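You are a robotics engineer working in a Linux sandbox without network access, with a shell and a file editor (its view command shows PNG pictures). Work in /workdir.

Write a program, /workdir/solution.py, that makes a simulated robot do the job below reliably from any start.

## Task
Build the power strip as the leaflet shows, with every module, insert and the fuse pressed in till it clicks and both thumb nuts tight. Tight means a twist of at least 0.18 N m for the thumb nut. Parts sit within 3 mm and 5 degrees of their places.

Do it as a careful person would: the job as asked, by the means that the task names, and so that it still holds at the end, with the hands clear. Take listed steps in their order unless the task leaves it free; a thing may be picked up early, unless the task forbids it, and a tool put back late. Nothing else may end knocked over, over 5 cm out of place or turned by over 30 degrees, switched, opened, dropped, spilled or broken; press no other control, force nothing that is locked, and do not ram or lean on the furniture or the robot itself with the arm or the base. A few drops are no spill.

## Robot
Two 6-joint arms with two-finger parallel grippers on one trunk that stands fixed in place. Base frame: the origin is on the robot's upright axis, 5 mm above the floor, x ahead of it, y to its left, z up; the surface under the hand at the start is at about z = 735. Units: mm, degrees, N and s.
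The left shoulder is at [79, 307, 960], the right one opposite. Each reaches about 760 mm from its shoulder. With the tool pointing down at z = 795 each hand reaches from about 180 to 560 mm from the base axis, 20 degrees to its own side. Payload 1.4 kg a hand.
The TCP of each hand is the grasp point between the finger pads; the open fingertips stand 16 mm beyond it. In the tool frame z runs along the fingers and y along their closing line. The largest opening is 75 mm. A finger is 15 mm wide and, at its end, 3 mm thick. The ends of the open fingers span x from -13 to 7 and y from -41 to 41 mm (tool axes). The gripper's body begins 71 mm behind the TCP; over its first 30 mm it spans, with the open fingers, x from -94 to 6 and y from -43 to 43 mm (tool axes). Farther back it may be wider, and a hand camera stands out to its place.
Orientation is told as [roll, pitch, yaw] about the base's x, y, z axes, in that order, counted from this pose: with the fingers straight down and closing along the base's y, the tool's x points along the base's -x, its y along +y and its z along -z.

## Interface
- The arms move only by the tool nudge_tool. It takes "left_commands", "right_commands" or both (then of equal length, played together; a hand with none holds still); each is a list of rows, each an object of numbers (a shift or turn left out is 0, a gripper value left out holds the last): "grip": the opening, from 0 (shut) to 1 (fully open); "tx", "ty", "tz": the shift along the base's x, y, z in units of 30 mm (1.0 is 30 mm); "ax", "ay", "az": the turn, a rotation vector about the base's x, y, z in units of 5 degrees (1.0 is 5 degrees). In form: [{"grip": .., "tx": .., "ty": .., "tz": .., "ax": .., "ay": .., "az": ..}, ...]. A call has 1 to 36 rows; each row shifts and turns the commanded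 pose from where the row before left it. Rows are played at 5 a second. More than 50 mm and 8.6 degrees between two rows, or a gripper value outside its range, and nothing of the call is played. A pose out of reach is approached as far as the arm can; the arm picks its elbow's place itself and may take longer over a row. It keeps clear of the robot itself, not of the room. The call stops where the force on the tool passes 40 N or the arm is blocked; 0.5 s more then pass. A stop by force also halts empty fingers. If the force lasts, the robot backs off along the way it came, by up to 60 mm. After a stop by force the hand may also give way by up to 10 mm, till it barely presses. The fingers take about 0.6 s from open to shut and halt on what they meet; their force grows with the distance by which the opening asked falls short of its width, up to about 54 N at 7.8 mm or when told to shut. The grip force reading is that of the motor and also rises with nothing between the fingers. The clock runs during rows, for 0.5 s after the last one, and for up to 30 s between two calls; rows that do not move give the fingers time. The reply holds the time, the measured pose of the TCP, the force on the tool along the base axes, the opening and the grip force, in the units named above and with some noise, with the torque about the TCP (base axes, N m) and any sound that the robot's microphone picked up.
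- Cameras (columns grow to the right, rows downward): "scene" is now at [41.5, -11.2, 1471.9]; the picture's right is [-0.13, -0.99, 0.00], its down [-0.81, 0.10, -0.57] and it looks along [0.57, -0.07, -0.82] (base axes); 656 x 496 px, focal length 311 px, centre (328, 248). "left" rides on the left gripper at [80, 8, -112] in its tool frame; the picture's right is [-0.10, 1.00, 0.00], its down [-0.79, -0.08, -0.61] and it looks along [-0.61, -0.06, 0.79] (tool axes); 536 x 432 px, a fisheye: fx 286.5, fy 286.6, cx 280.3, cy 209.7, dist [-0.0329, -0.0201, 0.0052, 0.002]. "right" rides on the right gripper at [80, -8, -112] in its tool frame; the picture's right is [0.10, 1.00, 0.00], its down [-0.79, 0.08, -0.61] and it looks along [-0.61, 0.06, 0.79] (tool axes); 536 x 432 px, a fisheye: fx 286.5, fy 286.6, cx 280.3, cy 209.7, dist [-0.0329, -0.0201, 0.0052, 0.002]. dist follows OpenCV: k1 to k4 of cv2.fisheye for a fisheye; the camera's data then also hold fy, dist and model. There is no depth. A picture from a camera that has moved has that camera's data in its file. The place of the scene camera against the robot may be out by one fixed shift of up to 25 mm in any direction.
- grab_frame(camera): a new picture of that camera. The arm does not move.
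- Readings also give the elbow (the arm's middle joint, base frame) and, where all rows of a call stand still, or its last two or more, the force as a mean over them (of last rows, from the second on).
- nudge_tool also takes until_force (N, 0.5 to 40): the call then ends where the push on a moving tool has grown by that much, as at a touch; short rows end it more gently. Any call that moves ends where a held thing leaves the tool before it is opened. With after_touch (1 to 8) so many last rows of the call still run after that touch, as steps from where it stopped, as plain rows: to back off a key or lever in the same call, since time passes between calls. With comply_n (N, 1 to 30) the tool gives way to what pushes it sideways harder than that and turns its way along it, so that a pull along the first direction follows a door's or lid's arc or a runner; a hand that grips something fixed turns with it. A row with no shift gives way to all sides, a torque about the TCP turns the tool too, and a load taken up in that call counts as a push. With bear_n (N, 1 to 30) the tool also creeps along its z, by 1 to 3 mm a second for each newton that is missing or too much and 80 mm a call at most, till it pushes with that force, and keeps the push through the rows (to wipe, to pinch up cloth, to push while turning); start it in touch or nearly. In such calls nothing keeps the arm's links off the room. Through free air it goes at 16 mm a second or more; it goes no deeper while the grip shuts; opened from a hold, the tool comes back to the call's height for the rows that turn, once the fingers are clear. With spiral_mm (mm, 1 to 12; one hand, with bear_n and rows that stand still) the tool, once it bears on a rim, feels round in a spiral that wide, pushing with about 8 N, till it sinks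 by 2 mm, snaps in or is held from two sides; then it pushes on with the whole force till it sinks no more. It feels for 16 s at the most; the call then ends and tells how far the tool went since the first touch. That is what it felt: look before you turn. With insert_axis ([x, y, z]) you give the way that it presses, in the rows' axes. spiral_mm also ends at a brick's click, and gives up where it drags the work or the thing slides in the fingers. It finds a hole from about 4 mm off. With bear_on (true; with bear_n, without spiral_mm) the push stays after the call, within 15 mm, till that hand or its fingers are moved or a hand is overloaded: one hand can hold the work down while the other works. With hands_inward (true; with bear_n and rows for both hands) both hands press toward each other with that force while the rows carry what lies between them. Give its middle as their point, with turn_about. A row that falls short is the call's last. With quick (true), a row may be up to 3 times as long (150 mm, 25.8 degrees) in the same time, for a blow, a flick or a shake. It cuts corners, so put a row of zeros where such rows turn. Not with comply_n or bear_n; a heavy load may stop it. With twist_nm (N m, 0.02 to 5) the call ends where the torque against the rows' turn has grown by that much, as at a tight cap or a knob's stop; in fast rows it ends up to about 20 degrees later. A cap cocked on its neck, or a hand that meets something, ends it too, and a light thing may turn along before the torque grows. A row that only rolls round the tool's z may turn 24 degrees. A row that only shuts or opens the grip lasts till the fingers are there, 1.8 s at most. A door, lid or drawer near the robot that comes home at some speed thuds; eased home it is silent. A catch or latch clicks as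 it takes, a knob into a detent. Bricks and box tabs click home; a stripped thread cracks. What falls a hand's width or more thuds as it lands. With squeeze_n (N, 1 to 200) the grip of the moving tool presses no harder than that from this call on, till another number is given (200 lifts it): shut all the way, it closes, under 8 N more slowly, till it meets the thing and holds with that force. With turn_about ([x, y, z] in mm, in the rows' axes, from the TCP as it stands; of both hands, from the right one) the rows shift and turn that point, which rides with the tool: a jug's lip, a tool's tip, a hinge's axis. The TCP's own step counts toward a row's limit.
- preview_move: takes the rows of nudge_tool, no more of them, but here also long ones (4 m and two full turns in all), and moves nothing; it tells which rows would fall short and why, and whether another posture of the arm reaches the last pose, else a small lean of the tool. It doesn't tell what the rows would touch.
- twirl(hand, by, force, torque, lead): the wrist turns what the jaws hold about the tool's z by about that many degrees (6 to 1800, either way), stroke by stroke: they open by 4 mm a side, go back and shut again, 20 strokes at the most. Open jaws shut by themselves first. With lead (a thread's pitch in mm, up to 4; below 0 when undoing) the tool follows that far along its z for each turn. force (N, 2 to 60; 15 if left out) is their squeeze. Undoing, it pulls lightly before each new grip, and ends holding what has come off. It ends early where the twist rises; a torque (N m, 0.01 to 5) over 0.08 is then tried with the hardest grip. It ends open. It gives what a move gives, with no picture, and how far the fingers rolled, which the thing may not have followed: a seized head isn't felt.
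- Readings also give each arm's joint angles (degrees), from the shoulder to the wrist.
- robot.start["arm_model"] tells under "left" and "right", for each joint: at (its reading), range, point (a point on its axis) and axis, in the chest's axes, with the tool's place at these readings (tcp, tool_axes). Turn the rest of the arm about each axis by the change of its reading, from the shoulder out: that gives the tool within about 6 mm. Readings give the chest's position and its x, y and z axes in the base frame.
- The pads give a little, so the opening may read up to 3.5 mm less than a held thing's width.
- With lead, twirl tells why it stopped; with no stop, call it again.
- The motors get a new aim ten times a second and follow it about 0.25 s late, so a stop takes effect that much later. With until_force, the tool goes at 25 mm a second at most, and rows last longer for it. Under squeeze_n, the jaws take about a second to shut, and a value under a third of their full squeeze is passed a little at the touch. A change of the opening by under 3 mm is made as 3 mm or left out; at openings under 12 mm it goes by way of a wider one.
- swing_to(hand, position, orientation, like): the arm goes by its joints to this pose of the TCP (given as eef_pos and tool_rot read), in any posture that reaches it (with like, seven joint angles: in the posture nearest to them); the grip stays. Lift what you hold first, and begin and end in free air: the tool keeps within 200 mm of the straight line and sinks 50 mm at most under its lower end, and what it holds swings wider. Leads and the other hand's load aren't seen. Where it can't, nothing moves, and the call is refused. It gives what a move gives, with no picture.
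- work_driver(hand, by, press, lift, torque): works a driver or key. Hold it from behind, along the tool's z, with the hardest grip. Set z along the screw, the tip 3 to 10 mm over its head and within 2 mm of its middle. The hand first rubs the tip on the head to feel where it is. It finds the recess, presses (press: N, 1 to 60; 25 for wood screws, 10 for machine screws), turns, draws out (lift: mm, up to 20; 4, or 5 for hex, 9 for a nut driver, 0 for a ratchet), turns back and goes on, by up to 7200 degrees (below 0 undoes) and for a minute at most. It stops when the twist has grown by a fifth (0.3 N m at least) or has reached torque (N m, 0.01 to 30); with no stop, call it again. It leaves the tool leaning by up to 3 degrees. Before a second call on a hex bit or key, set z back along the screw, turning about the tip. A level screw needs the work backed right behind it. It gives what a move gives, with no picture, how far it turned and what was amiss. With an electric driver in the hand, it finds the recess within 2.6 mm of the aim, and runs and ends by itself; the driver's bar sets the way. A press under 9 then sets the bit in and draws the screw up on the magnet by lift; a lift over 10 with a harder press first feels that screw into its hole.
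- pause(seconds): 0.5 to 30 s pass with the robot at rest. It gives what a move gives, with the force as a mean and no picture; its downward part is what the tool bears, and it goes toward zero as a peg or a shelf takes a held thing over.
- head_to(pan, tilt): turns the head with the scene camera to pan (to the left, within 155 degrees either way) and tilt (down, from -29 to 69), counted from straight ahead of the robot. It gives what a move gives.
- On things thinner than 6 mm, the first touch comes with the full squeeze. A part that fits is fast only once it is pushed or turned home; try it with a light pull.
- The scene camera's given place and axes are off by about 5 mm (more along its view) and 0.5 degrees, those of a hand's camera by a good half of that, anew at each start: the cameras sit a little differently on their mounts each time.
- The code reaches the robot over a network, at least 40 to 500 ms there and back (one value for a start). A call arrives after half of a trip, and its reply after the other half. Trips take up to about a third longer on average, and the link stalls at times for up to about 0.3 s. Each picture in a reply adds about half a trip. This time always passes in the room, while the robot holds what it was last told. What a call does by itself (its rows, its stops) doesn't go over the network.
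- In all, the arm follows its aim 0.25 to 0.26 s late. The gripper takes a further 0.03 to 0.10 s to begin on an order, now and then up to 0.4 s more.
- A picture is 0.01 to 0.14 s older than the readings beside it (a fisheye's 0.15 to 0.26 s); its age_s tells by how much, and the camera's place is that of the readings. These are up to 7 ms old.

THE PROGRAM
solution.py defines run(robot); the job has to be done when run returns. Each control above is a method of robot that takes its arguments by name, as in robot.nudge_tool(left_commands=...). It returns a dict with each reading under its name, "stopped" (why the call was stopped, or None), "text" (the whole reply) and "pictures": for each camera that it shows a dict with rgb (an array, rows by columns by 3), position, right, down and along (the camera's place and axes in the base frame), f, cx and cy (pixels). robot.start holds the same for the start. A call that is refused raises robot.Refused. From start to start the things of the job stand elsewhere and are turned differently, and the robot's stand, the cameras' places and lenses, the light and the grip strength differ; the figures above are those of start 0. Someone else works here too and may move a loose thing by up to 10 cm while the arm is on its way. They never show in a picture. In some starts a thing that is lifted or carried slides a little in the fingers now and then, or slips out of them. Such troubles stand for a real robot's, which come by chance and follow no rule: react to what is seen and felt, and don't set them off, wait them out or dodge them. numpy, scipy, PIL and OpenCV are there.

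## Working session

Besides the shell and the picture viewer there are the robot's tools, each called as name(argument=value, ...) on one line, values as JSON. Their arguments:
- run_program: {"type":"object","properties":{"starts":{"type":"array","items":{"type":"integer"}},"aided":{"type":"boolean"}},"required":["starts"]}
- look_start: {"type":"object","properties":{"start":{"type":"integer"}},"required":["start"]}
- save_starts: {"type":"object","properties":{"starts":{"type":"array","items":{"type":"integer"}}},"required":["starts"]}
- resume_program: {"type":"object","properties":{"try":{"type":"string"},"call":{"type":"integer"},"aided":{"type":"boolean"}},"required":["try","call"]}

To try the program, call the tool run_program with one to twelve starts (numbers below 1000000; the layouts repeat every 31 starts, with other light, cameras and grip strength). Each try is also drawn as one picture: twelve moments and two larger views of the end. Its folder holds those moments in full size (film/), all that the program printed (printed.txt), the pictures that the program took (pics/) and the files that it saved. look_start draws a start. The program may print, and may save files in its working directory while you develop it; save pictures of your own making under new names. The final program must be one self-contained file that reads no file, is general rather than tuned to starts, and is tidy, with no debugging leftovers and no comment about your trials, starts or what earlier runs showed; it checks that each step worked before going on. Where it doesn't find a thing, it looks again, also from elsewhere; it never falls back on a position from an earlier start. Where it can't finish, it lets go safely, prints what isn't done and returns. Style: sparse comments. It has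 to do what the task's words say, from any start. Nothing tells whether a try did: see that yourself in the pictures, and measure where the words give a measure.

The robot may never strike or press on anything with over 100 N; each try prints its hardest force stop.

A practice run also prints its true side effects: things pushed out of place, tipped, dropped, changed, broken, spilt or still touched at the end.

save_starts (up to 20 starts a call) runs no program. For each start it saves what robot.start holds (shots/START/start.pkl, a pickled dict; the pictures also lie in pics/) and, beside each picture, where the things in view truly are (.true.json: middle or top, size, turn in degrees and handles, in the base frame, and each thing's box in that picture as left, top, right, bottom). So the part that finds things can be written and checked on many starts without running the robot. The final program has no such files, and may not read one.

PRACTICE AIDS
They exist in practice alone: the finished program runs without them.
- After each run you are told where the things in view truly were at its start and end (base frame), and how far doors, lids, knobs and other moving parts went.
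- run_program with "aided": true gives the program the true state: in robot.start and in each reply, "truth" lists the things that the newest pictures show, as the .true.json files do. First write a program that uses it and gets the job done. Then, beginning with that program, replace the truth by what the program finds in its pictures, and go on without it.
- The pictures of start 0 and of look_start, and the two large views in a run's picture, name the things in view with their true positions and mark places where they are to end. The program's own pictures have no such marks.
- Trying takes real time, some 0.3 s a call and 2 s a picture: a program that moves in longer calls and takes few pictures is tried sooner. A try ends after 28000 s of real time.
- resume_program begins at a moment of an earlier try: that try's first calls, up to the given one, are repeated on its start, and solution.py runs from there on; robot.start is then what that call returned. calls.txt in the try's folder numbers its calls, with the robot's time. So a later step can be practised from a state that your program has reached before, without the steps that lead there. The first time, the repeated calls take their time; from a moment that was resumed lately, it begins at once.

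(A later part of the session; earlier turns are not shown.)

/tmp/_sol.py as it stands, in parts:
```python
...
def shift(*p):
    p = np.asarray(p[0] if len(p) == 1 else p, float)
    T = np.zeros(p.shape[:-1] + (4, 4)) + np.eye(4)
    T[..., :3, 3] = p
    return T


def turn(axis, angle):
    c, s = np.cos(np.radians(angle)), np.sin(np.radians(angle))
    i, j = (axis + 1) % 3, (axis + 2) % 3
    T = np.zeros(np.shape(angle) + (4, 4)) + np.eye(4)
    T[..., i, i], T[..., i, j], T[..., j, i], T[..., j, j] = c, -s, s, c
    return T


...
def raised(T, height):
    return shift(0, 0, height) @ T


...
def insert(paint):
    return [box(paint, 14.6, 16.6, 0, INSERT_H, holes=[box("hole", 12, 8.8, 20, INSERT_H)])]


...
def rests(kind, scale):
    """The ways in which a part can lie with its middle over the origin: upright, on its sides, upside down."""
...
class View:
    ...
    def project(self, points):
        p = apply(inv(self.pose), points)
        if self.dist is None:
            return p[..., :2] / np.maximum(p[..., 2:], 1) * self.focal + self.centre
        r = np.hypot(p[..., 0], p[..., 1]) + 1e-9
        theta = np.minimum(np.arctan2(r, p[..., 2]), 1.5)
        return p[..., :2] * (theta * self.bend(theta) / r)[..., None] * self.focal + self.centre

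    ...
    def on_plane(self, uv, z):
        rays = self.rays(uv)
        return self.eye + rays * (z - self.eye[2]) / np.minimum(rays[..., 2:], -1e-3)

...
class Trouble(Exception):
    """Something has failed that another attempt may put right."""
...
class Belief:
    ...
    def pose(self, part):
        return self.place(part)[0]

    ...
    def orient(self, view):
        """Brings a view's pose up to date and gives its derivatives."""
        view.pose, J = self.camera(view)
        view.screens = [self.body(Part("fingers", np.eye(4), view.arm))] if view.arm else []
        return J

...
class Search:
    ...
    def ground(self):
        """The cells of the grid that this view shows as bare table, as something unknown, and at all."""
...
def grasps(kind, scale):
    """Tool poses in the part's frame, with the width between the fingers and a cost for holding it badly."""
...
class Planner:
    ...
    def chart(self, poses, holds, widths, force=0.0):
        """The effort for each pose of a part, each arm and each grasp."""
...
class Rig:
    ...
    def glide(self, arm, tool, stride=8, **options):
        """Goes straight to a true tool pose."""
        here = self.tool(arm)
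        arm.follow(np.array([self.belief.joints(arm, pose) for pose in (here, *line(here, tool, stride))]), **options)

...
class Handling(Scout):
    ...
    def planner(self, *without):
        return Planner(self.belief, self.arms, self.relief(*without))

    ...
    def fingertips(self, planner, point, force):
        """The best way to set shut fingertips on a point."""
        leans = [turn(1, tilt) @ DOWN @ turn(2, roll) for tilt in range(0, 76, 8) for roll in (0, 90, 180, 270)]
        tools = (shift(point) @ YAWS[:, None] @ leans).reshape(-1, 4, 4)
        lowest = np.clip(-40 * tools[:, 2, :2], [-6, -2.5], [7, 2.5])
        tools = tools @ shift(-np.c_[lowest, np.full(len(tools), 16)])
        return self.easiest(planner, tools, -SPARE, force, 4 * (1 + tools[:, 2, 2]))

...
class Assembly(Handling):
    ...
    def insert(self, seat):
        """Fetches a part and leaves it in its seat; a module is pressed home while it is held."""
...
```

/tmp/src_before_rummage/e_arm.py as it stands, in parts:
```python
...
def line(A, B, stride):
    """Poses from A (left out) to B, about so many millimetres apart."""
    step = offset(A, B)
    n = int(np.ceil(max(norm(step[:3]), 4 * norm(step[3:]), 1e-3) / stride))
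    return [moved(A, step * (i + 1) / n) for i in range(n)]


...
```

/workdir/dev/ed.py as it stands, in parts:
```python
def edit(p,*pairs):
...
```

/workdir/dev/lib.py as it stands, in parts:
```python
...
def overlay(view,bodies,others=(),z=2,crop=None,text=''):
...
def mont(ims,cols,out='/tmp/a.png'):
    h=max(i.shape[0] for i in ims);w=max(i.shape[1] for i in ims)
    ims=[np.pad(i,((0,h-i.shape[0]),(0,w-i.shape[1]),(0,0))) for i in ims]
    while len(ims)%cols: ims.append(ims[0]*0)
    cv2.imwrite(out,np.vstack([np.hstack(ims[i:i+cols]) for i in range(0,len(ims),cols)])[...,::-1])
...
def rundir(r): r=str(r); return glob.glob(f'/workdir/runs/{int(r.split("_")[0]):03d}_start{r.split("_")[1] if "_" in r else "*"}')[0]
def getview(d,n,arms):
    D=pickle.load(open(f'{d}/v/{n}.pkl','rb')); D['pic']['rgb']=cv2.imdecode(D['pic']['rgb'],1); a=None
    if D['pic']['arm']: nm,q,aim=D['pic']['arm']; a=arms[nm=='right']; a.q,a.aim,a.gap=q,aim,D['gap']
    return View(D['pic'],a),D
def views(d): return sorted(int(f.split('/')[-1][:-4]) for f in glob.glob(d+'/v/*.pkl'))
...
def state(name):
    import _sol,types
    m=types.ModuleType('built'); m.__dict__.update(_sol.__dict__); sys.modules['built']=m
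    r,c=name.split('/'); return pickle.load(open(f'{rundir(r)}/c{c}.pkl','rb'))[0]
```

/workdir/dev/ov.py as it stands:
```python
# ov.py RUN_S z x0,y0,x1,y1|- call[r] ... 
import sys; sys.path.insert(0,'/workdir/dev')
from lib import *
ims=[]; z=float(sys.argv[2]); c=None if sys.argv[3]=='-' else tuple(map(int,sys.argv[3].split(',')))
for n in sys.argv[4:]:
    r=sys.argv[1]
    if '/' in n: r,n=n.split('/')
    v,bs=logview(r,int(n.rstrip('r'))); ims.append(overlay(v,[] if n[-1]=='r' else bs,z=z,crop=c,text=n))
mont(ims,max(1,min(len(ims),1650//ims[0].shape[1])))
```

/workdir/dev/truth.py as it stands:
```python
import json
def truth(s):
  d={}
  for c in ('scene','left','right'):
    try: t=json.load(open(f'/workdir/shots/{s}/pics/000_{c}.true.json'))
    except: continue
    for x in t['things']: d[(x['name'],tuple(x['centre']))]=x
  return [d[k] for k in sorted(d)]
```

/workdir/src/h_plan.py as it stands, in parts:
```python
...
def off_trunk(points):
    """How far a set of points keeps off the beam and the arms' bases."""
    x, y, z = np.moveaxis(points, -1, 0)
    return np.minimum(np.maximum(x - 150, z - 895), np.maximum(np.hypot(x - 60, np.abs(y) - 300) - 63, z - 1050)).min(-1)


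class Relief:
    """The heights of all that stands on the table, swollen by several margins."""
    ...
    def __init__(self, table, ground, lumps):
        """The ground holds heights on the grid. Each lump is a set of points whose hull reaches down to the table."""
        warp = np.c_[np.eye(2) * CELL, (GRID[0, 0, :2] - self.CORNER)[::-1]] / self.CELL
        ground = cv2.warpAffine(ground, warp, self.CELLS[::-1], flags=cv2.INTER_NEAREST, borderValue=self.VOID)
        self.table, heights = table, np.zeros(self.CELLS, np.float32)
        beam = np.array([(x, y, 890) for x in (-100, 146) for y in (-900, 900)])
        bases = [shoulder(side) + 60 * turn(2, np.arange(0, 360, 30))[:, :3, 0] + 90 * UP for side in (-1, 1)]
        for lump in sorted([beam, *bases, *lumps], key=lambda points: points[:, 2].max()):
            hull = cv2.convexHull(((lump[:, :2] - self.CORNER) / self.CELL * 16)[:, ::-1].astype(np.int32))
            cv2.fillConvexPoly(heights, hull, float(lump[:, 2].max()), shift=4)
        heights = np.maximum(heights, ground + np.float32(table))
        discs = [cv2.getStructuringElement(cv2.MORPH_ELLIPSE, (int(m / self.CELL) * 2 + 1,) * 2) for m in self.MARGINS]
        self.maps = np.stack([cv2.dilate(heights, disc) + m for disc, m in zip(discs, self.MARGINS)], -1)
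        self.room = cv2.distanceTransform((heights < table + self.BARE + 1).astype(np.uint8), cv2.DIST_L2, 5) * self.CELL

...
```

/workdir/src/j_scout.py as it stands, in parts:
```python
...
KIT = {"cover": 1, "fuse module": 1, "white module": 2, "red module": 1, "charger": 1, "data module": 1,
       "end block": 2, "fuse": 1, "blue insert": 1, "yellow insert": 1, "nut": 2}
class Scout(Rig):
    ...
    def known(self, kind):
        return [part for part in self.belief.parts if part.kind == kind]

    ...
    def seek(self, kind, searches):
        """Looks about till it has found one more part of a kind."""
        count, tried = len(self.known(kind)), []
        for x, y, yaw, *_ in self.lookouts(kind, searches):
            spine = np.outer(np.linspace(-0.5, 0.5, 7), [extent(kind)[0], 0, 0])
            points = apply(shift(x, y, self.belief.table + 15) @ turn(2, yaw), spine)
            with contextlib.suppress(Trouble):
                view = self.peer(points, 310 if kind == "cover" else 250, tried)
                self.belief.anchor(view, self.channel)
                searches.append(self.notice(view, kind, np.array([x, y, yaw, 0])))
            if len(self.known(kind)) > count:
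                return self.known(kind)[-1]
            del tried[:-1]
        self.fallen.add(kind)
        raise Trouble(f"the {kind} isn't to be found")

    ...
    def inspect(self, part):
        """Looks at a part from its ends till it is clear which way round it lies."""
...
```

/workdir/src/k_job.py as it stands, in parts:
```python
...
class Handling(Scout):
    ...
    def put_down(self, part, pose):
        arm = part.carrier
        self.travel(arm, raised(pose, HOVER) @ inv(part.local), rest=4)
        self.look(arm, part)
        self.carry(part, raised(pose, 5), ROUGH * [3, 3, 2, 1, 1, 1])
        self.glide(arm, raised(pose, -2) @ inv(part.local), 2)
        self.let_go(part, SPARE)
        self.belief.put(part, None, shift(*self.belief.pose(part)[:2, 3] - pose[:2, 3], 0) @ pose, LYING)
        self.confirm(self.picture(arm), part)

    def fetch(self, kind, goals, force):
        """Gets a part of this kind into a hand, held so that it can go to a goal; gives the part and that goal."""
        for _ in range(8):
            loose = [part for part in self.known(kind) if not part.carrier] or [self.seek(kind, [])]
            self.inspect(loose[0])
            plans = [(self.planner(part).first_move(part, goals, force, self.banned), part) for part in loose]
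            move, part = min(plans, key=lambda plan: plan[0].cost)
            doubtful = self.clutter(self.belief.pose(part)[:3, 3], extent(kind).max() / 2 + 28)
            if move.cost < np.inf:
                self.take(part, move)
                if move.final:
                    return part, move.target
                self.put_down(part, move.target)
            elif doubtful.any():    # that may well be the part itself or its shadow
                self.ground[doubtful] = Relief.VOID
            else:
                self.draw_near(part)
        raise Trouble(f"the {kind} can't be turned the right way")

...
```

View /tmp/a.png

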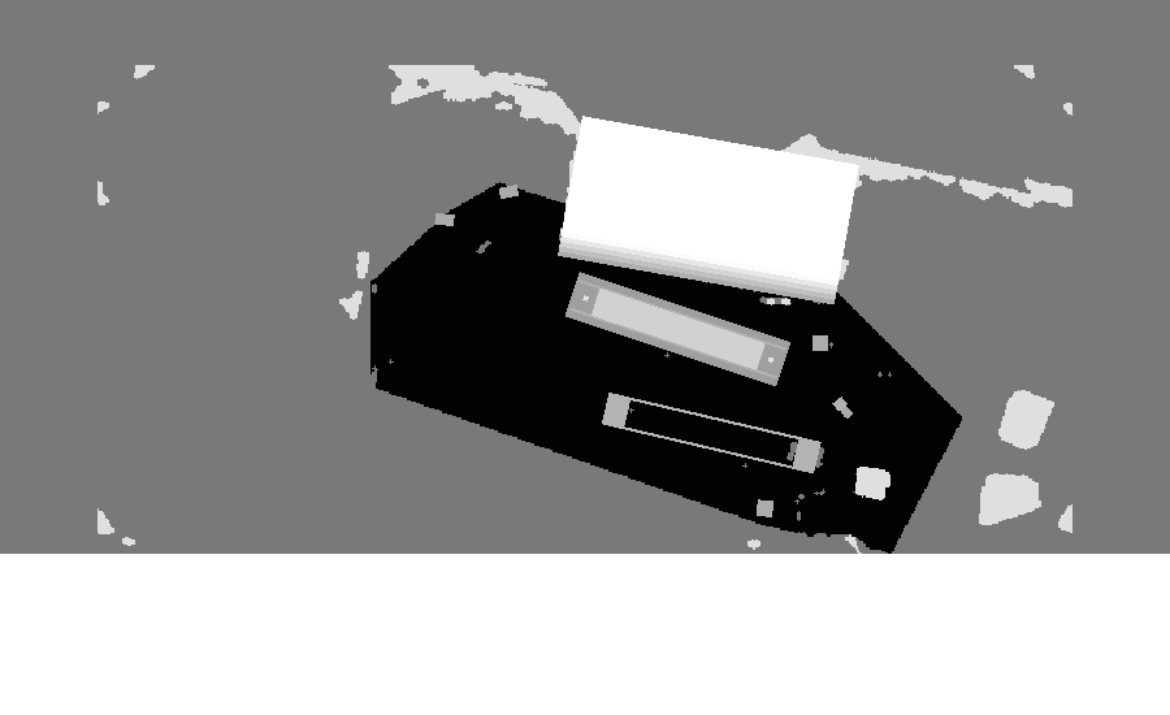

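```bash
cd /workdir && ls runs | tr '\n' ' ' | cut -c1-2500; ls runs/051_start131/film
```

```text
002_start4 004_start2 005_start2 006_start2 007_start2 008_start14 008_start2 008_start5 009_start2 009_start5 010_start2 011_start2 012_start2 013_start2 014_start2 015_start2 016_start2 017_start2 018_start2 019_start2 020_start2 021_start2 022_start2 022_start5 023_start2 024_start2 025_start2 026_start2 027_start2 028_start2 029_start2 030_start2 031_start2 032_start2 033_start2 034_start4 034_start9 035_start0 035_start4 035_start5 035_start9 036_start5 037_start5 038_start5 039_start31 039_start32 039_start34 039_start35 039_start37 039_start38 040_start64 040_start70 040_start72 040_start73 040_start74 040_start75 040_start76 040_start77 040_start78 040_start79 040_start81 040_start82 041_start72 042_start72 043_start72 044_start33 044_start36 044_start37 044_start43 044_start44 044_start46 045_start100 045_start101 045_start102 045_start103 045_start111 045_start93 045_start94 045_start95 045_start96 045_start97 045_start98 045_start99 046_start100 047_start96 048_start100 049_start33 050_start46 051_start104 051_start105 051_start106 051_start107 051_start108 051_start109 051_start110 051_start112 051_start113 051_start127 051_start128 051_start131 
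00_0s.png
01_48s.png
02_93s.png
03_140s.png
04_199s.png
05_266s.png
06_376s.png
07_507s.png
08_698s.png
09_742s.png
10_752s.png
11_760s.png
```

View /workdir/runs/051_start131/film.png

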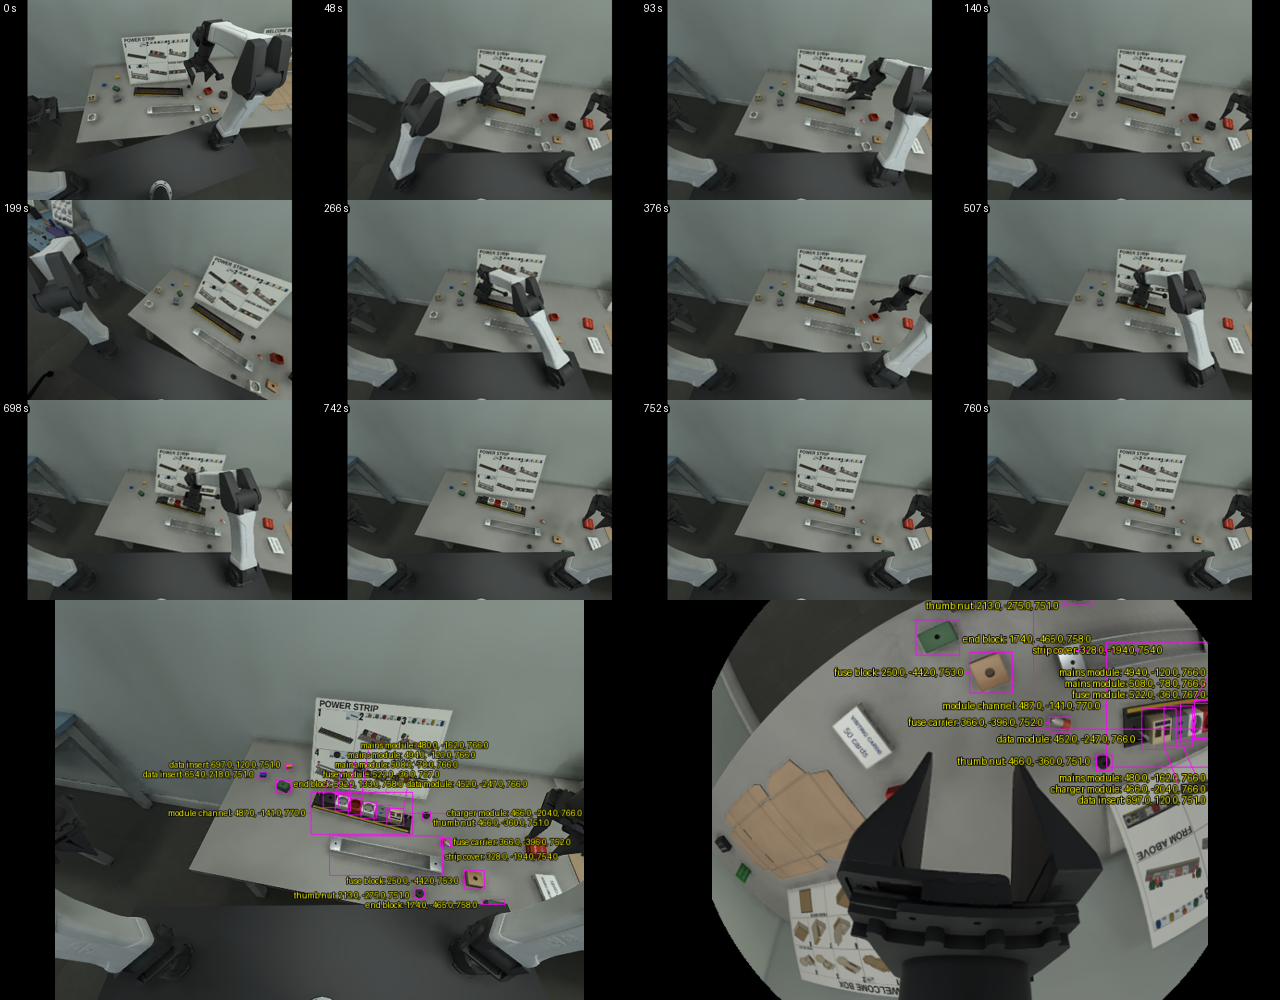

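```bash
cd /workdir && export OMP_NUM_THREADS=1 && cat src/e_arm.py | sed -n '/^class Arm/,$p'; sed -n '1,/def run_up/p' src/i_rig.py; python3 - <<'E'
import sys; sys.path.insert(0,'/workdir/dev')
from lib import *
d=rundir('51_131'); job=state('51_131/337'); ims=[]
for n in views(d):
    v,D=getview(d,n,job.arms)
    if not v.arm and (abs(v.pose[1,2])>.1 or not ims):
        im=overlay(v,[],z=1,text=str(n))
        for z,c in ((885,(255,0,0)),):
            for y in (-400,-375,-350,350,375,400):
                u=v.project(np.array([[146,y,z],[0,y,z]])); cv2.line(im,tuple(u[0].astype(int)),tuple(u[1].astype(int)),c,1)
        ims.append(im)
mont(ims[:4],2)
E
```

```text
class Arm:
    """Moves one arm in terms of its own readings, making up for the friction in its joints."""

    def __init__(self, robot, name):
        self.robot, self.name, self.side = robot, name, 1 if name == "left" else -1
        self.clicked, self.bias = False, 0
        self.read(robot.start)
        self.aim = self.q

    def read(self, reply):
        pose = shift(reply[self.name + "_eef_pos"])
        pose[:3, :3] = Rotation.from_euler("xyz", reply[self.name + "_tool_rot"], degrees=True).as_matrix()
        self.reply, self.pose = reply, pose @ DOWN
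        self.q, self.gap = inverse(self.side, self.pose), reply[self.name + "_finger_gap"]
        self.force, self.twist = np.array(reply[self.name + "_force"]), reply[self.name + "_ft_torque"][2]
        self.clicked |= any(sound in str(reply.get("heard")) for sound in ("snap", "click"))

    def play(self, aims=(), gap=None, rest=0, **options):
        """Sends the joints' aims, one to a row."""
        rows = []
        for aim in np.clip(np.reshape(aims, (-1, 6)), LOWEST, HIGHEST):
            for n in itertools.count(1):
                poses = frames(self.side, np.linspace(self.aim, aim, n + 1))[-1]
                poses[:, :3, 3] = poses[:, :3, 3].round(1)   # the robot takes shifts in tenths of a millimetre
                steps = np.array([offset(a, b) for a, b in zip(poses, poses[1:])])
                if norm(steps[:, :3], axis=1).max() < 48 and norm(steps[:, 3:], axis=1).max() < 8.4:
                    break
            rows += [dict(zip(("tx", "ty", "tz", "ax", "ay", "az"), map(float, step / [30, 30, 30, 5, 5, 5])))
                     for step in steps]
            self.aim = aim
        rows += [{} for _ in range(rest)]
        if gap is not None:
            rows[0]["grip"] = float(np.clip(gap / OPEN, 0, 1))
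        for first in range(0, len(rows), 36):
            try:
                self.read(self.robot.nudge_tool(**{self.name + "_commands": rows[first:first + 36]}, **options))
                complaint = self.reply["stopped"] or [self.reply[key] for key in self.reply if "out of reach" in key]
            except self.robot.Refused as refusal:
                complaint = f"refused: {refusal}"
            if complaint:
                self.reset_aim()
                raise Trouble(f"the {self.name} arm stopped short: {complaint}")

    def reset_aim(self):
        """After a stop the robot's aim is unknown; a swing to where the hand is makes it known again."""
        pose = {"position": self.reply[self.name + "_eef_pos"], "orientation": self.reply[self.name + "_tool_rot"]}
        self.aim = self.q
        with contextlib.suppress(self.robot.Refused):
            self.read(self.robot.swing_to(hand=self.name, **pose))

    def follow(self, path, **options):
        """Goes along joint angles, of which the first are the present ones, with each aim ahead by its joint's drag."""
        self.play(path[1:] + drag(self.side, path[1:]) * np.tanh(25 * len(path) * np.diff(path, axis=0)), **options)

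    def relax(self):
        self.play(np.linspace(self.aim, self.q, 4)[1:])


# ---------------------------------------------------------------- moving and looking

RUN_UP = np.array([0.3, 0.5, 0.6, 0.7, 0.45, 0.45])    # degrees that each joint has to slide to arrive exactly
SIGHT = unit([-0.3, 0, 1])  # where a hand's camera sees best, in the tool frame


class Rig:
    """Moves the hands and what they hold to true poses, and keeps the belief up to date."""

    def __init__(self, robot):
        self.robot, self.arms = robot, [Arm(robot, name) for name in ("left", "right")]
        self.belief, self.channel = Belief(robot.start, self.arms), Part("channel")
        self.ground, self.parked = np.full(GRID.shape[:2], Relief.CLUTTER, np.float32), set()
        self.traces = {}        # where a lost part of each kind was last
        self.fallen = set()     # the kinds of which a part has slipped from the fingers
        self.banned = []        # the grasps already tried in this step

    def tool(self, arm):
        return self.belief.tool(arm)[0]

    def listen(self):
        for arm in self.arms:
            arm.clicked = False

    def clicked(self):
        return any(arm.clicked for arm in self.arms)

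    def load(self, arm):
        return next((part for part in self.belief.parts if part.carrier is arm), None)

    def relief(self, *without):
        lumps = []
        for part in self.belief.parts:
            body = self.belief.body(part)
            if part.kind == "leaflet":
                lumps += [apply(body.pose, [(x, y + up, z) for x in (-215, 215) for up, z in ((0, 5), (40, -40))])
                          for y in range(0, 320, 15)]
            elif part not in without and part.carrier not in self.arms:
                lumps += [apply(body.pose, solid.corners * body.scale) for solid in body.solids]
        return Relief(self.belief.table, self.ground, lumps)

    def bulk(self, arm, gap=OPEN):
        """Points on a hand and its load, in the tool frame."""
        points, load = HAND[:, :3] + np.outer(HAND[:, 3], [0, gap / 2, 0]), self.load(arm)
        if load:
            lattice = [np.linspace(lo, hi, 2 + int((hi - lo) / 25)) for lo, hi in zip(*self.belief.body(load).bounds())]
            points = np.r_[points, apply(load.local, list(itertools.product(*lattice)))]
        return points

    def park(self, arm):
        if arm not in self.parked:
            self.cross(arm, inverse(arm.side, shift(250, 480 * arm.side, 980) @ turn(2, 40 * arm.side) @ DOWN))
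            arm.reset_aim()
            self.parked.add(arm)

    def travel(self, arm, tool, **options):
        self.park(self.arms[arm is self.arms[0]])
        self.parked.discard(arm)
        arm.bias = 0
        self.cross(arm, self.belief.joints(arm, tool), **options)

    def cross(self, arm, goal, **options):
        """Takes the joints to a goal in three legs: up, across and down, as high as it takes to clear everything."""
        relief, bulk = self.relief(), self.bulk(arm, max(arm.gap, options.get("gap", 0)))

        def stations(q):
            rises = [inverse(arm.side, raised(frames(arm.side, q)[-1], height)) for height in (0, 30, 60, 100, 150)]
            lifts = [q + lift * np.array([0, -1, fold, 0, 0, 0]) for lift in (8, 16, 26, 40) for fold in (0, 0.6)]
            return np.clip(rises + lifts, LOWEST, HIGHEST)

        def rows(a, b):
            return np.abs((b - a) / [5, 5, 5, 7, 7, 7]).max()

        def danger(a, b, wanted):
            path = np.linspace(a, b, 2 + int(2 * rows(a, b)))
            tools = frames(arm.side, path + self.belief.error(arm, path)[0])[-1]
            lack = np.clip(wanted - relief.clearance(tools, bulk), 0, wanted + 25) / 10
            return (lack ** 3).mean() * rows(a, b)

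        start, goal = arm.q, np.clip(goal, LOWEST, HIGHEST)
        ups, downs = ([(rows(end, q) + danger(end, q, 0), q) for q in stations(end)] for end in (start, goal))
        best = np.inf, None
        for cost, a, b in sorted(((up + down + rows(a, b), a, b) for up, a in ups for down, b in downs), key=lambda way: way[0]):
            if cost < best[0]:
                best = min(best, (cost + danger(a, b, 20), (start, a, b, goal)), key=lambda way: way[0])
        legs = [np.linspace(a, b, 1 + int(rows(a, b) + 0.99))[:-1] for a, b in zip(best[1], best[1][1:])]
        arm.follow(np.concatenate([[start], np.concatenate(legs)[1:], [goal]]), **options)

    def glide(self, arm, tool, stride=8, **options):
        """Goes straight to a true tool pose."""
        here = self.tool(arm)
        arm.follow(np.array([self.belief.joints(arm, pose) for pose in (here, *line(here, tool, stride))]), **options)

    def run_up(self, arm, tools):
```

View /tmp/a.png

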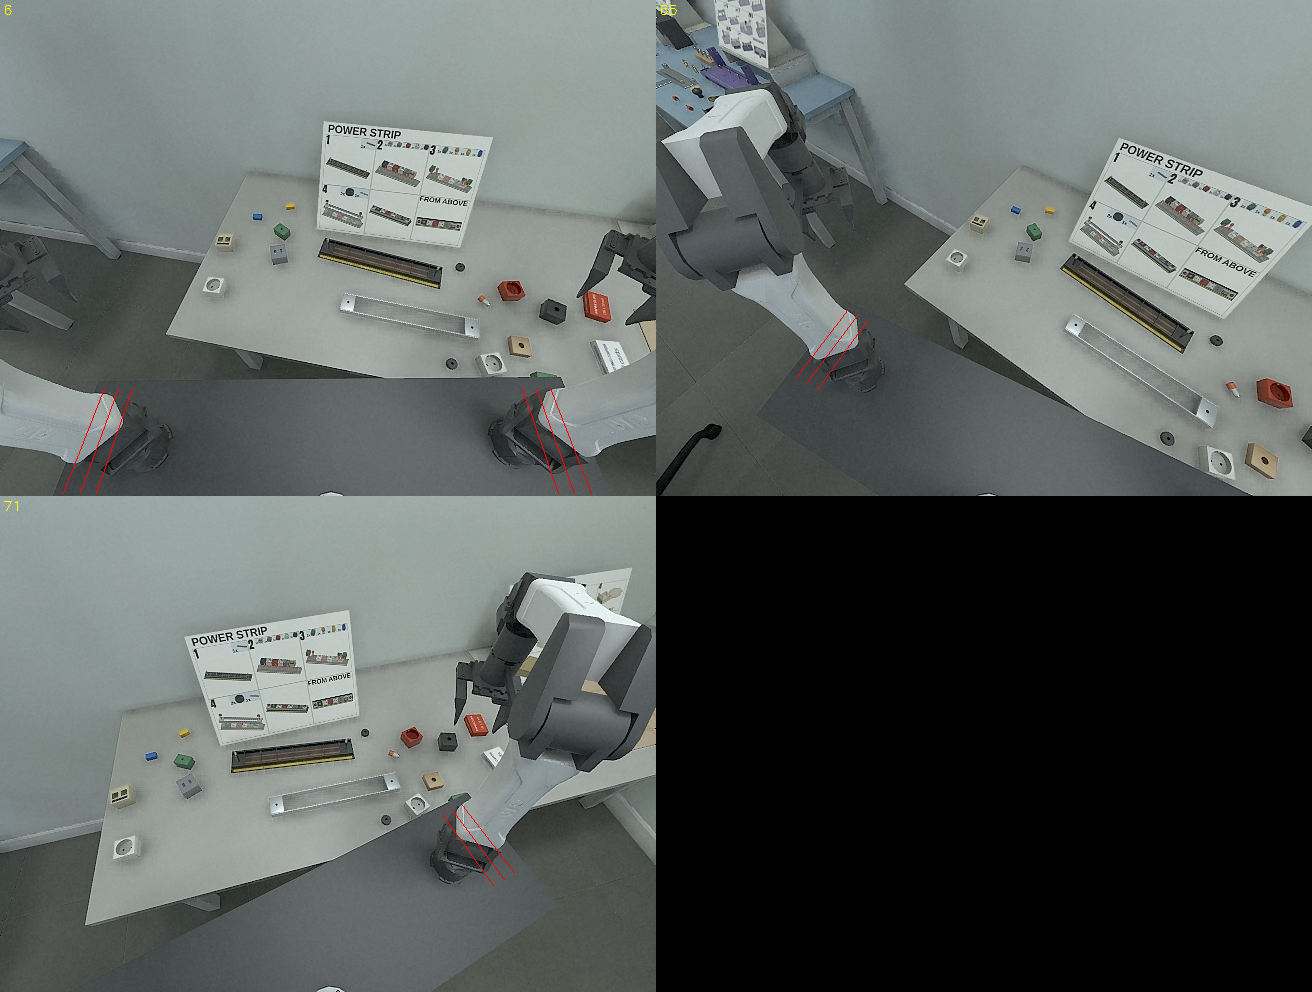

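```bash
cd /workdir && export OMP_NUM_THREADS=1 && python3 - <<'E'
import sys; sys.path.insert(0,'/workdir/dev')
from lib import *
d=rundir('51_131'); job=state('51_131/337'); B=job.belief
for n,uv in ((6,[(560,376),(97,380),(330,379)]),(65,[(758-656,413)]),(71,[(468,793-496),(556,901-496)])):
    v,D=getview(d,n,job.arms); B.orient(v); print(n,v.eye,[v.on_plane(np.array(uv,float),z)[:,:2].round().tolist() for z in (893,)])
E
grep -n "def shoulder" -A4 src/a_geom.py; cat dev/pl1.py | head -50
```

```text
6 [  40.77   -0.97 1459.22] [[[160.0, -410.0], [159.0, 407.0], [158.0, -4.0]]]
65 [  32.47   36.63 1459.22] [[[-66.0, 405.0]]]
71 [  32.37  -38.47 1459.12] [[[156.0, -414.0], [-64.0, -414.0]]]
import sys; sys.path.insert(0,'/workdir/dev')
from lib import *
from truth import truth
KIND={'module channel':'channel','strip cover':'cover','charger module':'charger','thumb nut':'nut','fuse carrier':'fuse'}
HOME=[(k,(i-2.5)*BAY,FLOOR,28) for i,k in enumerate(('fuse module','white module','red module','white module','charger','data module'))]+[
('end block',-STUD_X,FLOOR,3),('end block',STUD_X,FLOOR,3),('fuse',-2.5*BAY,FLOOR+16+8,8),('blue insert',2.5*BAY-POCKET_X,FLOOR+26,8),('yellow insert',2.5*BAY+POCKET_X,FLOOR+26,8),('cover',0,20.5,5),('nut',-STUD_X,47,4),('nut',STUD_X,47,4)]
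def layout(s,cls=Assembly):
    class R: start=pickle.load(open(f'/workdir/shots/{s}/start.pkl','rb'))
    job=cls(R); B=job.belief; job.ground[:]=-99; Tr=truth(s); v=View(R.start['pictures']['scene'])
    c=[t for t in Tr if t['name']=='module channel'][0]; B.x[0]=c['foot_top_z'][0]; B.x[1]=S=c['size'][0]/368; n=0;m=0
    for t in Tr:
        k=KIND.get(t['name'],t['name'])
        if k=='mains module': k=['white module','red module','white module'][n%3]; n+=1
        if k=='data insert': k=['blue insert','yellow insert'][m%2]; m+=1
        if k not in SHAPES: continue
        T=shift(*t['centre'][:2],B.table)@turn(2,t['yaw'])@(rests(k,S)[int(t['tilt']>45)])
        B.put(job.channel if k=='channel' else Part(k),None,T,[1]*6)
    C=B.pose(job.channel); yaw=wrap(bearing(C[:3,0])+90,180)-90
    B.put(Part('leaflet'),None,shift(C[:3,3])@turn(2,yaw)@shift(0,130,0)@turn(0,60),[1]*6)
    return job
if __name__=='__main__':
  for s in map(int,sys.argv[1:]):
    job=layout(s); B=job.belief; C=B.pose(job.channel); S=B.scale; out=[]; t0=time.time()
    rr=lambda P:min(norm(P[:2,3]-shoulder(sd)[:2]) for sd in(-1,1))
    for k,x,z,F in HOME:
        goal=C@shift(x*S,0,z*S); ms=[(job.planner(p).first_move(p,[(goal,0)]+[(raised(goal,24*S),8)]*(k=='end block'),F,[]),p) for p in B.parts if p.kind==k and not p.carrier]
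        if not ms: out.append('-'); continue
        mv,p=min(ms,key=lambda m:m[0].cost)
        out.append(f'{mv.cost:.0f}{"" if mv.final else "*"}{"^"*int(mv.final and mv.target[2,3]>goal[2,3]+1)}{"/%d"%mv.skew if mv.skew else ""}' if mv.cost<1e9 else f'[{k} r={rr(B.pose(p)):.0f}>{rr(goal):.0f}]'); B.put(p,job.channel,goal,[1]*6)
        if k=='nut':
            try: out[-1]+='(%d)'%(len(job.stroke(Seat('nut',x,41,0,0,0,0,0,p))[1])*7.5)
            except Trouble: out[-1]+='(0)'
    print(s,' '.join(out),f'{time.time()-t0:.0f}s',flush=True)
```

```bash
cd /workdir && export OMP_NUM_THREADS=1 && cat > /tmp/e.py <<'E'
import sys; sys.path.insert(0,'/workdir/dev')
from ed import edit
edit('src/h_plan.py','''    return np.minimum(np.maximum(x - 150, z - 895), np.maximum(np.hypot(x - 60, np.abs(y) - 300) - 63, z - 1050)).min(-1)
''','''    beam, base = norm(np.maximum([x - 150, np.abs(y) - 408], 0), axis=0), np.hypot(x - 60, np.abs(y) - 300) - 63
    return np.minimum(np.maximum(beam, z - 895), np.maximum(base, z - 1050)).min(-1)
''','for y in (-900, 900)])','for y in (-405, 405)])')
edit('src/k_job.py','''            loose = [part for part in self.known(kind) if not part.carrier] or [self.seek(kind, [])]
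''','''            while len(self.known(kind)) < KIT[kind]:
                self.seek(kind, [])
            loose = [part for part in self.known(kind) if not part.carrier]
''','''        self.glide(arm, raised(pose, -2) @ inv(part.local), 2)
''','''        if self.belief.pose(part)[2, 3] > pose[2, 3] + 11:
            self.ground[norm(GRID[..., :2] - pose[:2, 3], axis=-1) < 25] = Relief.CLUTTER
            raise Trouble(f"something is in the way of the {part.kind}")
        self.glide(arm, raised(pose, -2) @ inv(part.local), 2)
''','''            self.inspect(loose[0])
''','''            for part in loose:
                self.inspect(part)
''')
edit('src/j_scout.py','                return self.known(kind)[-1]\n','                return\n')
E
python3 /tmp/e.py; python3 - <<'E'
import sys; sys.path.insert(0,'/workdir/dev')
from truth import truth
import numpy as np
for s in range(21):
    T=sorted(truth(s),key=lambda t:t['centre'][0])
    print(s,[(t['name'][:9],round(t['centre'][0]),round(t['centre'][1])) for t in T[:3] if t['centre'][0]<235])
E
dev/go.sh 051_start131/c337 8
```

```text
0 []
1 [('thumb nut', 215, 209)]
2 []
3 []
4 []
5 []
6 []
7 [('end block', 174, -465), ('mains mod', 208, -358), ('thumb nut', 213, -275)]
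8 []
9 [('data inse', 207, 330)]
10 []
11 []
12 [('fuse carr', 217, -497)]
13 []
14 [('mains mod', 218, -113), ('fuse modu', 228, -292)]
15 []
16 []
17 []
18 []
19 []
20 []
```

resume_program(try="051_start131", call=337, aided=true)

```text
start 131: the program ran to its end; ended at 969 s after 96 calls; force stops 0; side effects: none; picture: runs/052_start131/film.png
truly, at the start (base frame, mm): module channel middle [489.0, -141.0, 770.0], turned -108.0 degrees; end block middle [590.0, 136.0, 758.0], turned -40.0 degrees; end block middle [174.0, -465.0, 758.0], turned 168.0 degrees; strip cover middle [328.0, -194.0, 754.0], turned 77.0 degrees; fuse module middle [332.0, -550.0, 761.0], turned -30.0 degrees; mains module middle [406.0, 295.0, 761.0], turned -98.0 degrees; mains module middle [389.0, -467.0, 761.0], turned -88.0 degrees; mains module middle [208.0, -358.0, 761.0], turned -82.0 degrees; charger module middle [508.0, 138.0, 761.0], turned 11.0 degrees; data module middle [550.0, 294.0, 761.0], turned -92.0 degrees; data insert middle [654.0, 218.0, 751.0], turned -96.0 degrees; data insert middle [697.0, 120.0, 751.0], turned 99.0 degrees; fuse carrier middle [366.0, -396.0, 752.0], turned -85.0 degrees; thumb nut middle [213.0, -275.0, 751.0], turned 104.0 degrees; thumb nut middle [466.0, -360.0, 751.0], turned 3.0 degrees; fuse block middle [250.0, -442.0, 753.0], turned -101.0 degrees
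truly, at the end (base frame, mm): module channel middle [487.0, -141.0, 770.0], turned -108.0 degrees; end block middle [439.0, -284.0, 764.0], turned -109.0 degrees; end block middle [534.0, 1.0, 764.0], turned -108.0 degrees; strip cover middle [328.0, -194.0, 754.0], turned 77.0 degrees; fuse module middle [522.0, -36.0, 767.0], turned 71.0 degrees; mains module middle [508.0, -78.0, 766.0], turned -108.0 degrees; mains module middle [494.0, -120.0, 766.0], turned 72.0 degrees; mains module middle [480.0, -162.0, 766.0], turned 71.0 degrees; charger module middle [466.0, -204.0, 766.0], turned 72.0 degrees; data module middle [452.0, -246.0, 766.0], turned -108.0 degrees; data insert middle [654.0, 218.0, 751.0], turned -96.0 degrees; data insert middle [697.0, 120.0, 751.0], turned 99.0 degrees; fuse carrier middle [366.0, -396.0, 752.0], turned -85.0 degrees; thumb nut middle [213.0, -275.0, 751.0], turned 104.0 degrees; thumb nut middle [466.0, -360.0, 751.0], turned 3.0 degrees; fuse block middle [250.0, -442.0, 753.0], turned -101.0 degrees
```

```bash
cd /workdir; python3 dev/lg.py 052_131 | cut -c1-500
```

```text
 337 seek end block
341 take end block right at [176 -466 742] w 41.7 lean 0 -> 0 [380 30 742] stage 14.7 s1[.6 -.4 .1] gap 40.9 [1.2 -.2 .3] s2[-.2 .1 .2]
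359 take end block right at [379 29 742] w 41.6 lean 24 -> 24 [539 -2 748] final 9.2 s1[.4 -.6 -1] gap 41.1 [0 -1.7 .2] @367 cha .91 302 [6.7 -.5 .2] s2[.4 .8 -1.1] 376L[-.9 0 12.8] F3[-.9 2.2 3.3] 381 gauge (0) -.1 381 admit (1) 0 [-6.2 3.2 2.6] 0
== 381 end block 93s
381 take end block left at [598 130 742] w 41.6 lean 24 -> 24 [380 30 742] stage 13.1 s3[-.8 0 .5] gap 41.1 [-.6 -1.3 -.3] s1[-1.7 1.1 -1.2]
400 take end block right at [380 29.6 741] w 41.6 lean 0 -> 0 [444 -286 747] final 7.2 s3[-.5 1.5 -1.3] gap 41.2 [-1 -1.8 -.2] s1[-.1 -.1 -1.1] 420L[-.2 1.2 12.6] F3[-2.5 .6 4.7] F3[-1.3 .2 .7] 426 gauge (0) .1 426 admit (1) 0 [-5.6 2.2 2.6] 0
== 426 end block 177s
== 426 end 177s 426 recover END 433 182s undone []
```

```bash
cd /workdir && export OMP_NUM_THREADS=1; cat > /tmp/t.py <<'E'
import sys; sys.path.insert(0,'/workdir/dev')
from lib import *
job=state('51_131/337'); B=job.belief; job.ground[:]=-99
B.parts=B.parts[:1]; pl=job.planner()
for kind,r in (('charger',0),('blue insert',1),('nut',0)):
    holds,widths,flaws=grasps(kind,B.scale); rest=rests(kind,B.scale)[r]; print(kind)
    for x in (160,175,190,205,220):
        row=[]
        for y in range(0,-451,-50):
            poses=shift(x,y,B.table)@turn(2,range(0,180,30))@rest
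            c=pl.chart(poses,holds,widths).min((1,2))
            f=job.fingertips(pl,np.array([x,y,B.table+(40 if kind=='charger' else 19)]),0)[0]
            row.append('%d%s'%(np.isfinite(c).sum(),'f' if f<1e9 else ' '))
        print(x,' '.join(row),flush=True)
E
python3 /tmp/t.py; python3 dev/lg.py 051_107 480 560 | cut -c1-300
```

```text
charger
160 0  0  0  0  0  0  0  0  2  6f
175 2f 2f 2f 2f 2f 2f 2f 2  4  6f
190 6f 6f 6f 6f 6f 6f 6f 6f 6f 6f
205 6f 6f 6f 6f 6f 6f 6f 6f 6f 6f
220 6f 6f 6f 6f 6f 6f 6f 6f 6f 6f
blue insert
160 0  0  0  0  0  0  0  0  0  6f
175 1f 1f 1f 0f 0f 0f 0f 0  0  6f
190 6f 5f 4f 4f 4f 3f 3f 3f 4f 6f
205 6f 6f 6f 6f 6f 6f 6f 6f 6f 6f
220 6f 6f 6f 6f 6f 6f 6f 6f 6f 6f
nut
160 0  0  0  0  0  0  0  0  0  6f
175 0f 0f 0f 0f 0f 0f 0f 0  0  6f
190 3f 2f 2f 2f 2f 1f 1f 1f 2f 6f
205 5f 5f 5f 5f 5f 5f 5f 5f 5f 6f
220 6f 6f 6f 6f 6f 6f 6f 6f 6f 6f
 s2[-.5 .1 -.1] gap 15.6 [.3 0 .1] @485 cha .47 24 BAD s1[-.6 -.3 .2] @492 cha .53 25 BAD
492 take yellow insert right at [345 332 740] w 16.4 lean 48 -> -42 [463 -165 764] final 11 s1[-.4 -.6 -1.2] gap 15.6 [.6 -.5 .3] s2[-.6 -.4 -.2] 510L[.5 .5 7.2] 514 gauge (0) 4.7 514 admit (1) 4.7 [-1 -4.9 -.6] 0 514 fingertips (0) .5 right 0 520L[.4 -1.6 2.9] F7[1 -1.3 2.9] F10[1 -1.8 2.5] F13[2.3
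== 526 yellow insert 1406s
526 take cover right at [304 -28.3 733] w 51.3 lean 0 -> 0 [462 -35.6 753] final 6.9
TROUBLE 528 the cover lies otherwise than planned 528 recover
535 take cover left at [301 -62.5 733] w 51.3 lean 6 -> 6 [462 -35.6 753] final 7 @537 cov .69 183 BAD @537 cov .69 183 BAD
TROUBLE 537 the cover isn't where it should be 537 recover 544 seek cover
546 take cover right at [304 -28 733] w 51.3 lean 0 -> 0 [462 -35.8 753] final 6.9
TROUBLE 548 the cover lies otherwise than planned 548 recover
555 take cover right at [300 -62.7 733] w 51.3 lean -18 -> -18 [462 -35.9 753] final 7.5 @557 cov .87 194 [-1.4 30.9 14.7]
TROUBLE 557 the cover lies otherwise than planned 557 recover
```

```bash
cd /workdir && export OMP_NUM_THREADS=1 && V=1 python3 dev/lg.py 051_107 526 590 | cut -c1-420; python3 dev/ov.py 51_107 1 - 528 537 546 548 557 566
```

```text
== 526 yellow insert 1406s
526 take cover right at [304 -28.3 733] w 51.3 lean 0 -> 0 [462 -35.6 753] final 6.9 @528 cha .89 740 [-.3 .3 -.5] @528 cov .82 230 [.8 .3 -.1] @528 cov .82 247
TROUBLE 528 the cover lies otherwise than planned 528 recover @535 cha .88 183
535 take cover left at [301 -62.5 733] w 51.3 lean 6 -> 6 [462 -35.6 753] final 7 @537 cha .88 687 [-1.1 1.3 1] @537 cov .69 183 BAD @537 cov .69 183 BAD
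TROUBLE 537 the cover isn't where it should be 537 recover @544 cha .89 183 [-.4 -.6 .4] 544 seek cover @546 cha .88 646 [-.6 -.8 -.3] @546 cov .77 69
546 take cover right at [304 -28 733] w 51.3 lean 0 -> 0 [462 -35.8 753] final 6.9 @548 cha .91 764 [-.5 .3 -.2] @548 cov .81 229 [.8 .3 -.1] @548 cov .83 249
TROUBLE 548 the cover lies otherwise than planned 548 recover @555 cha .88 180
555 take cover right at [300 -62.7 733] w 51.3 lean -18 -> -18 [462 -35.9 753] final 7.5 @557 cha .90 761 [-.3 -1.1 -.2] @557 cov .87 194 [-1.4 30.9 14.7]
TROUBLE 557 the cover lies otherwise than planned 557 recover @564 cha .89 182 [-.6 -.5 .3]
564 take cover right at [302 -30.4 733] w 51.3 lean 0 -> 0 [462 -36.2 753] final 6.9 @566 cha .89 719 [-1.4 .9 -.8] @566 cov .91 261 [-1.1 .8 2.2] s1[-.9 -.5 .1] gap 50.7 [-.6 -.9 .1] @572 cha .94 641 [.8 0 -.2] @572 cov 1.00 323 s2[-2.2 .3 -.1] @576 cha .92 688 @576 cov 1.00 313 578L[-.1 .8 6.1] F3[-1.9 .3 -.4] @583 cha .83 909 @583 cov 1.00 218 [.3 -1 .5] 583 gauge (0) -1 583 admit (1) 0 [.3 -4.7 -.7] 0
== 583 cover 1574s
583 take nut left at [423 308 733] w 24.6 lean 0 -> 0 [462 123 779] final 5.2 @587 cha .88 406 [.3 .6 .4] @587 nut .91 52 [.4 -.6 -.5] s1[-.1 -.2 -.3]
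```

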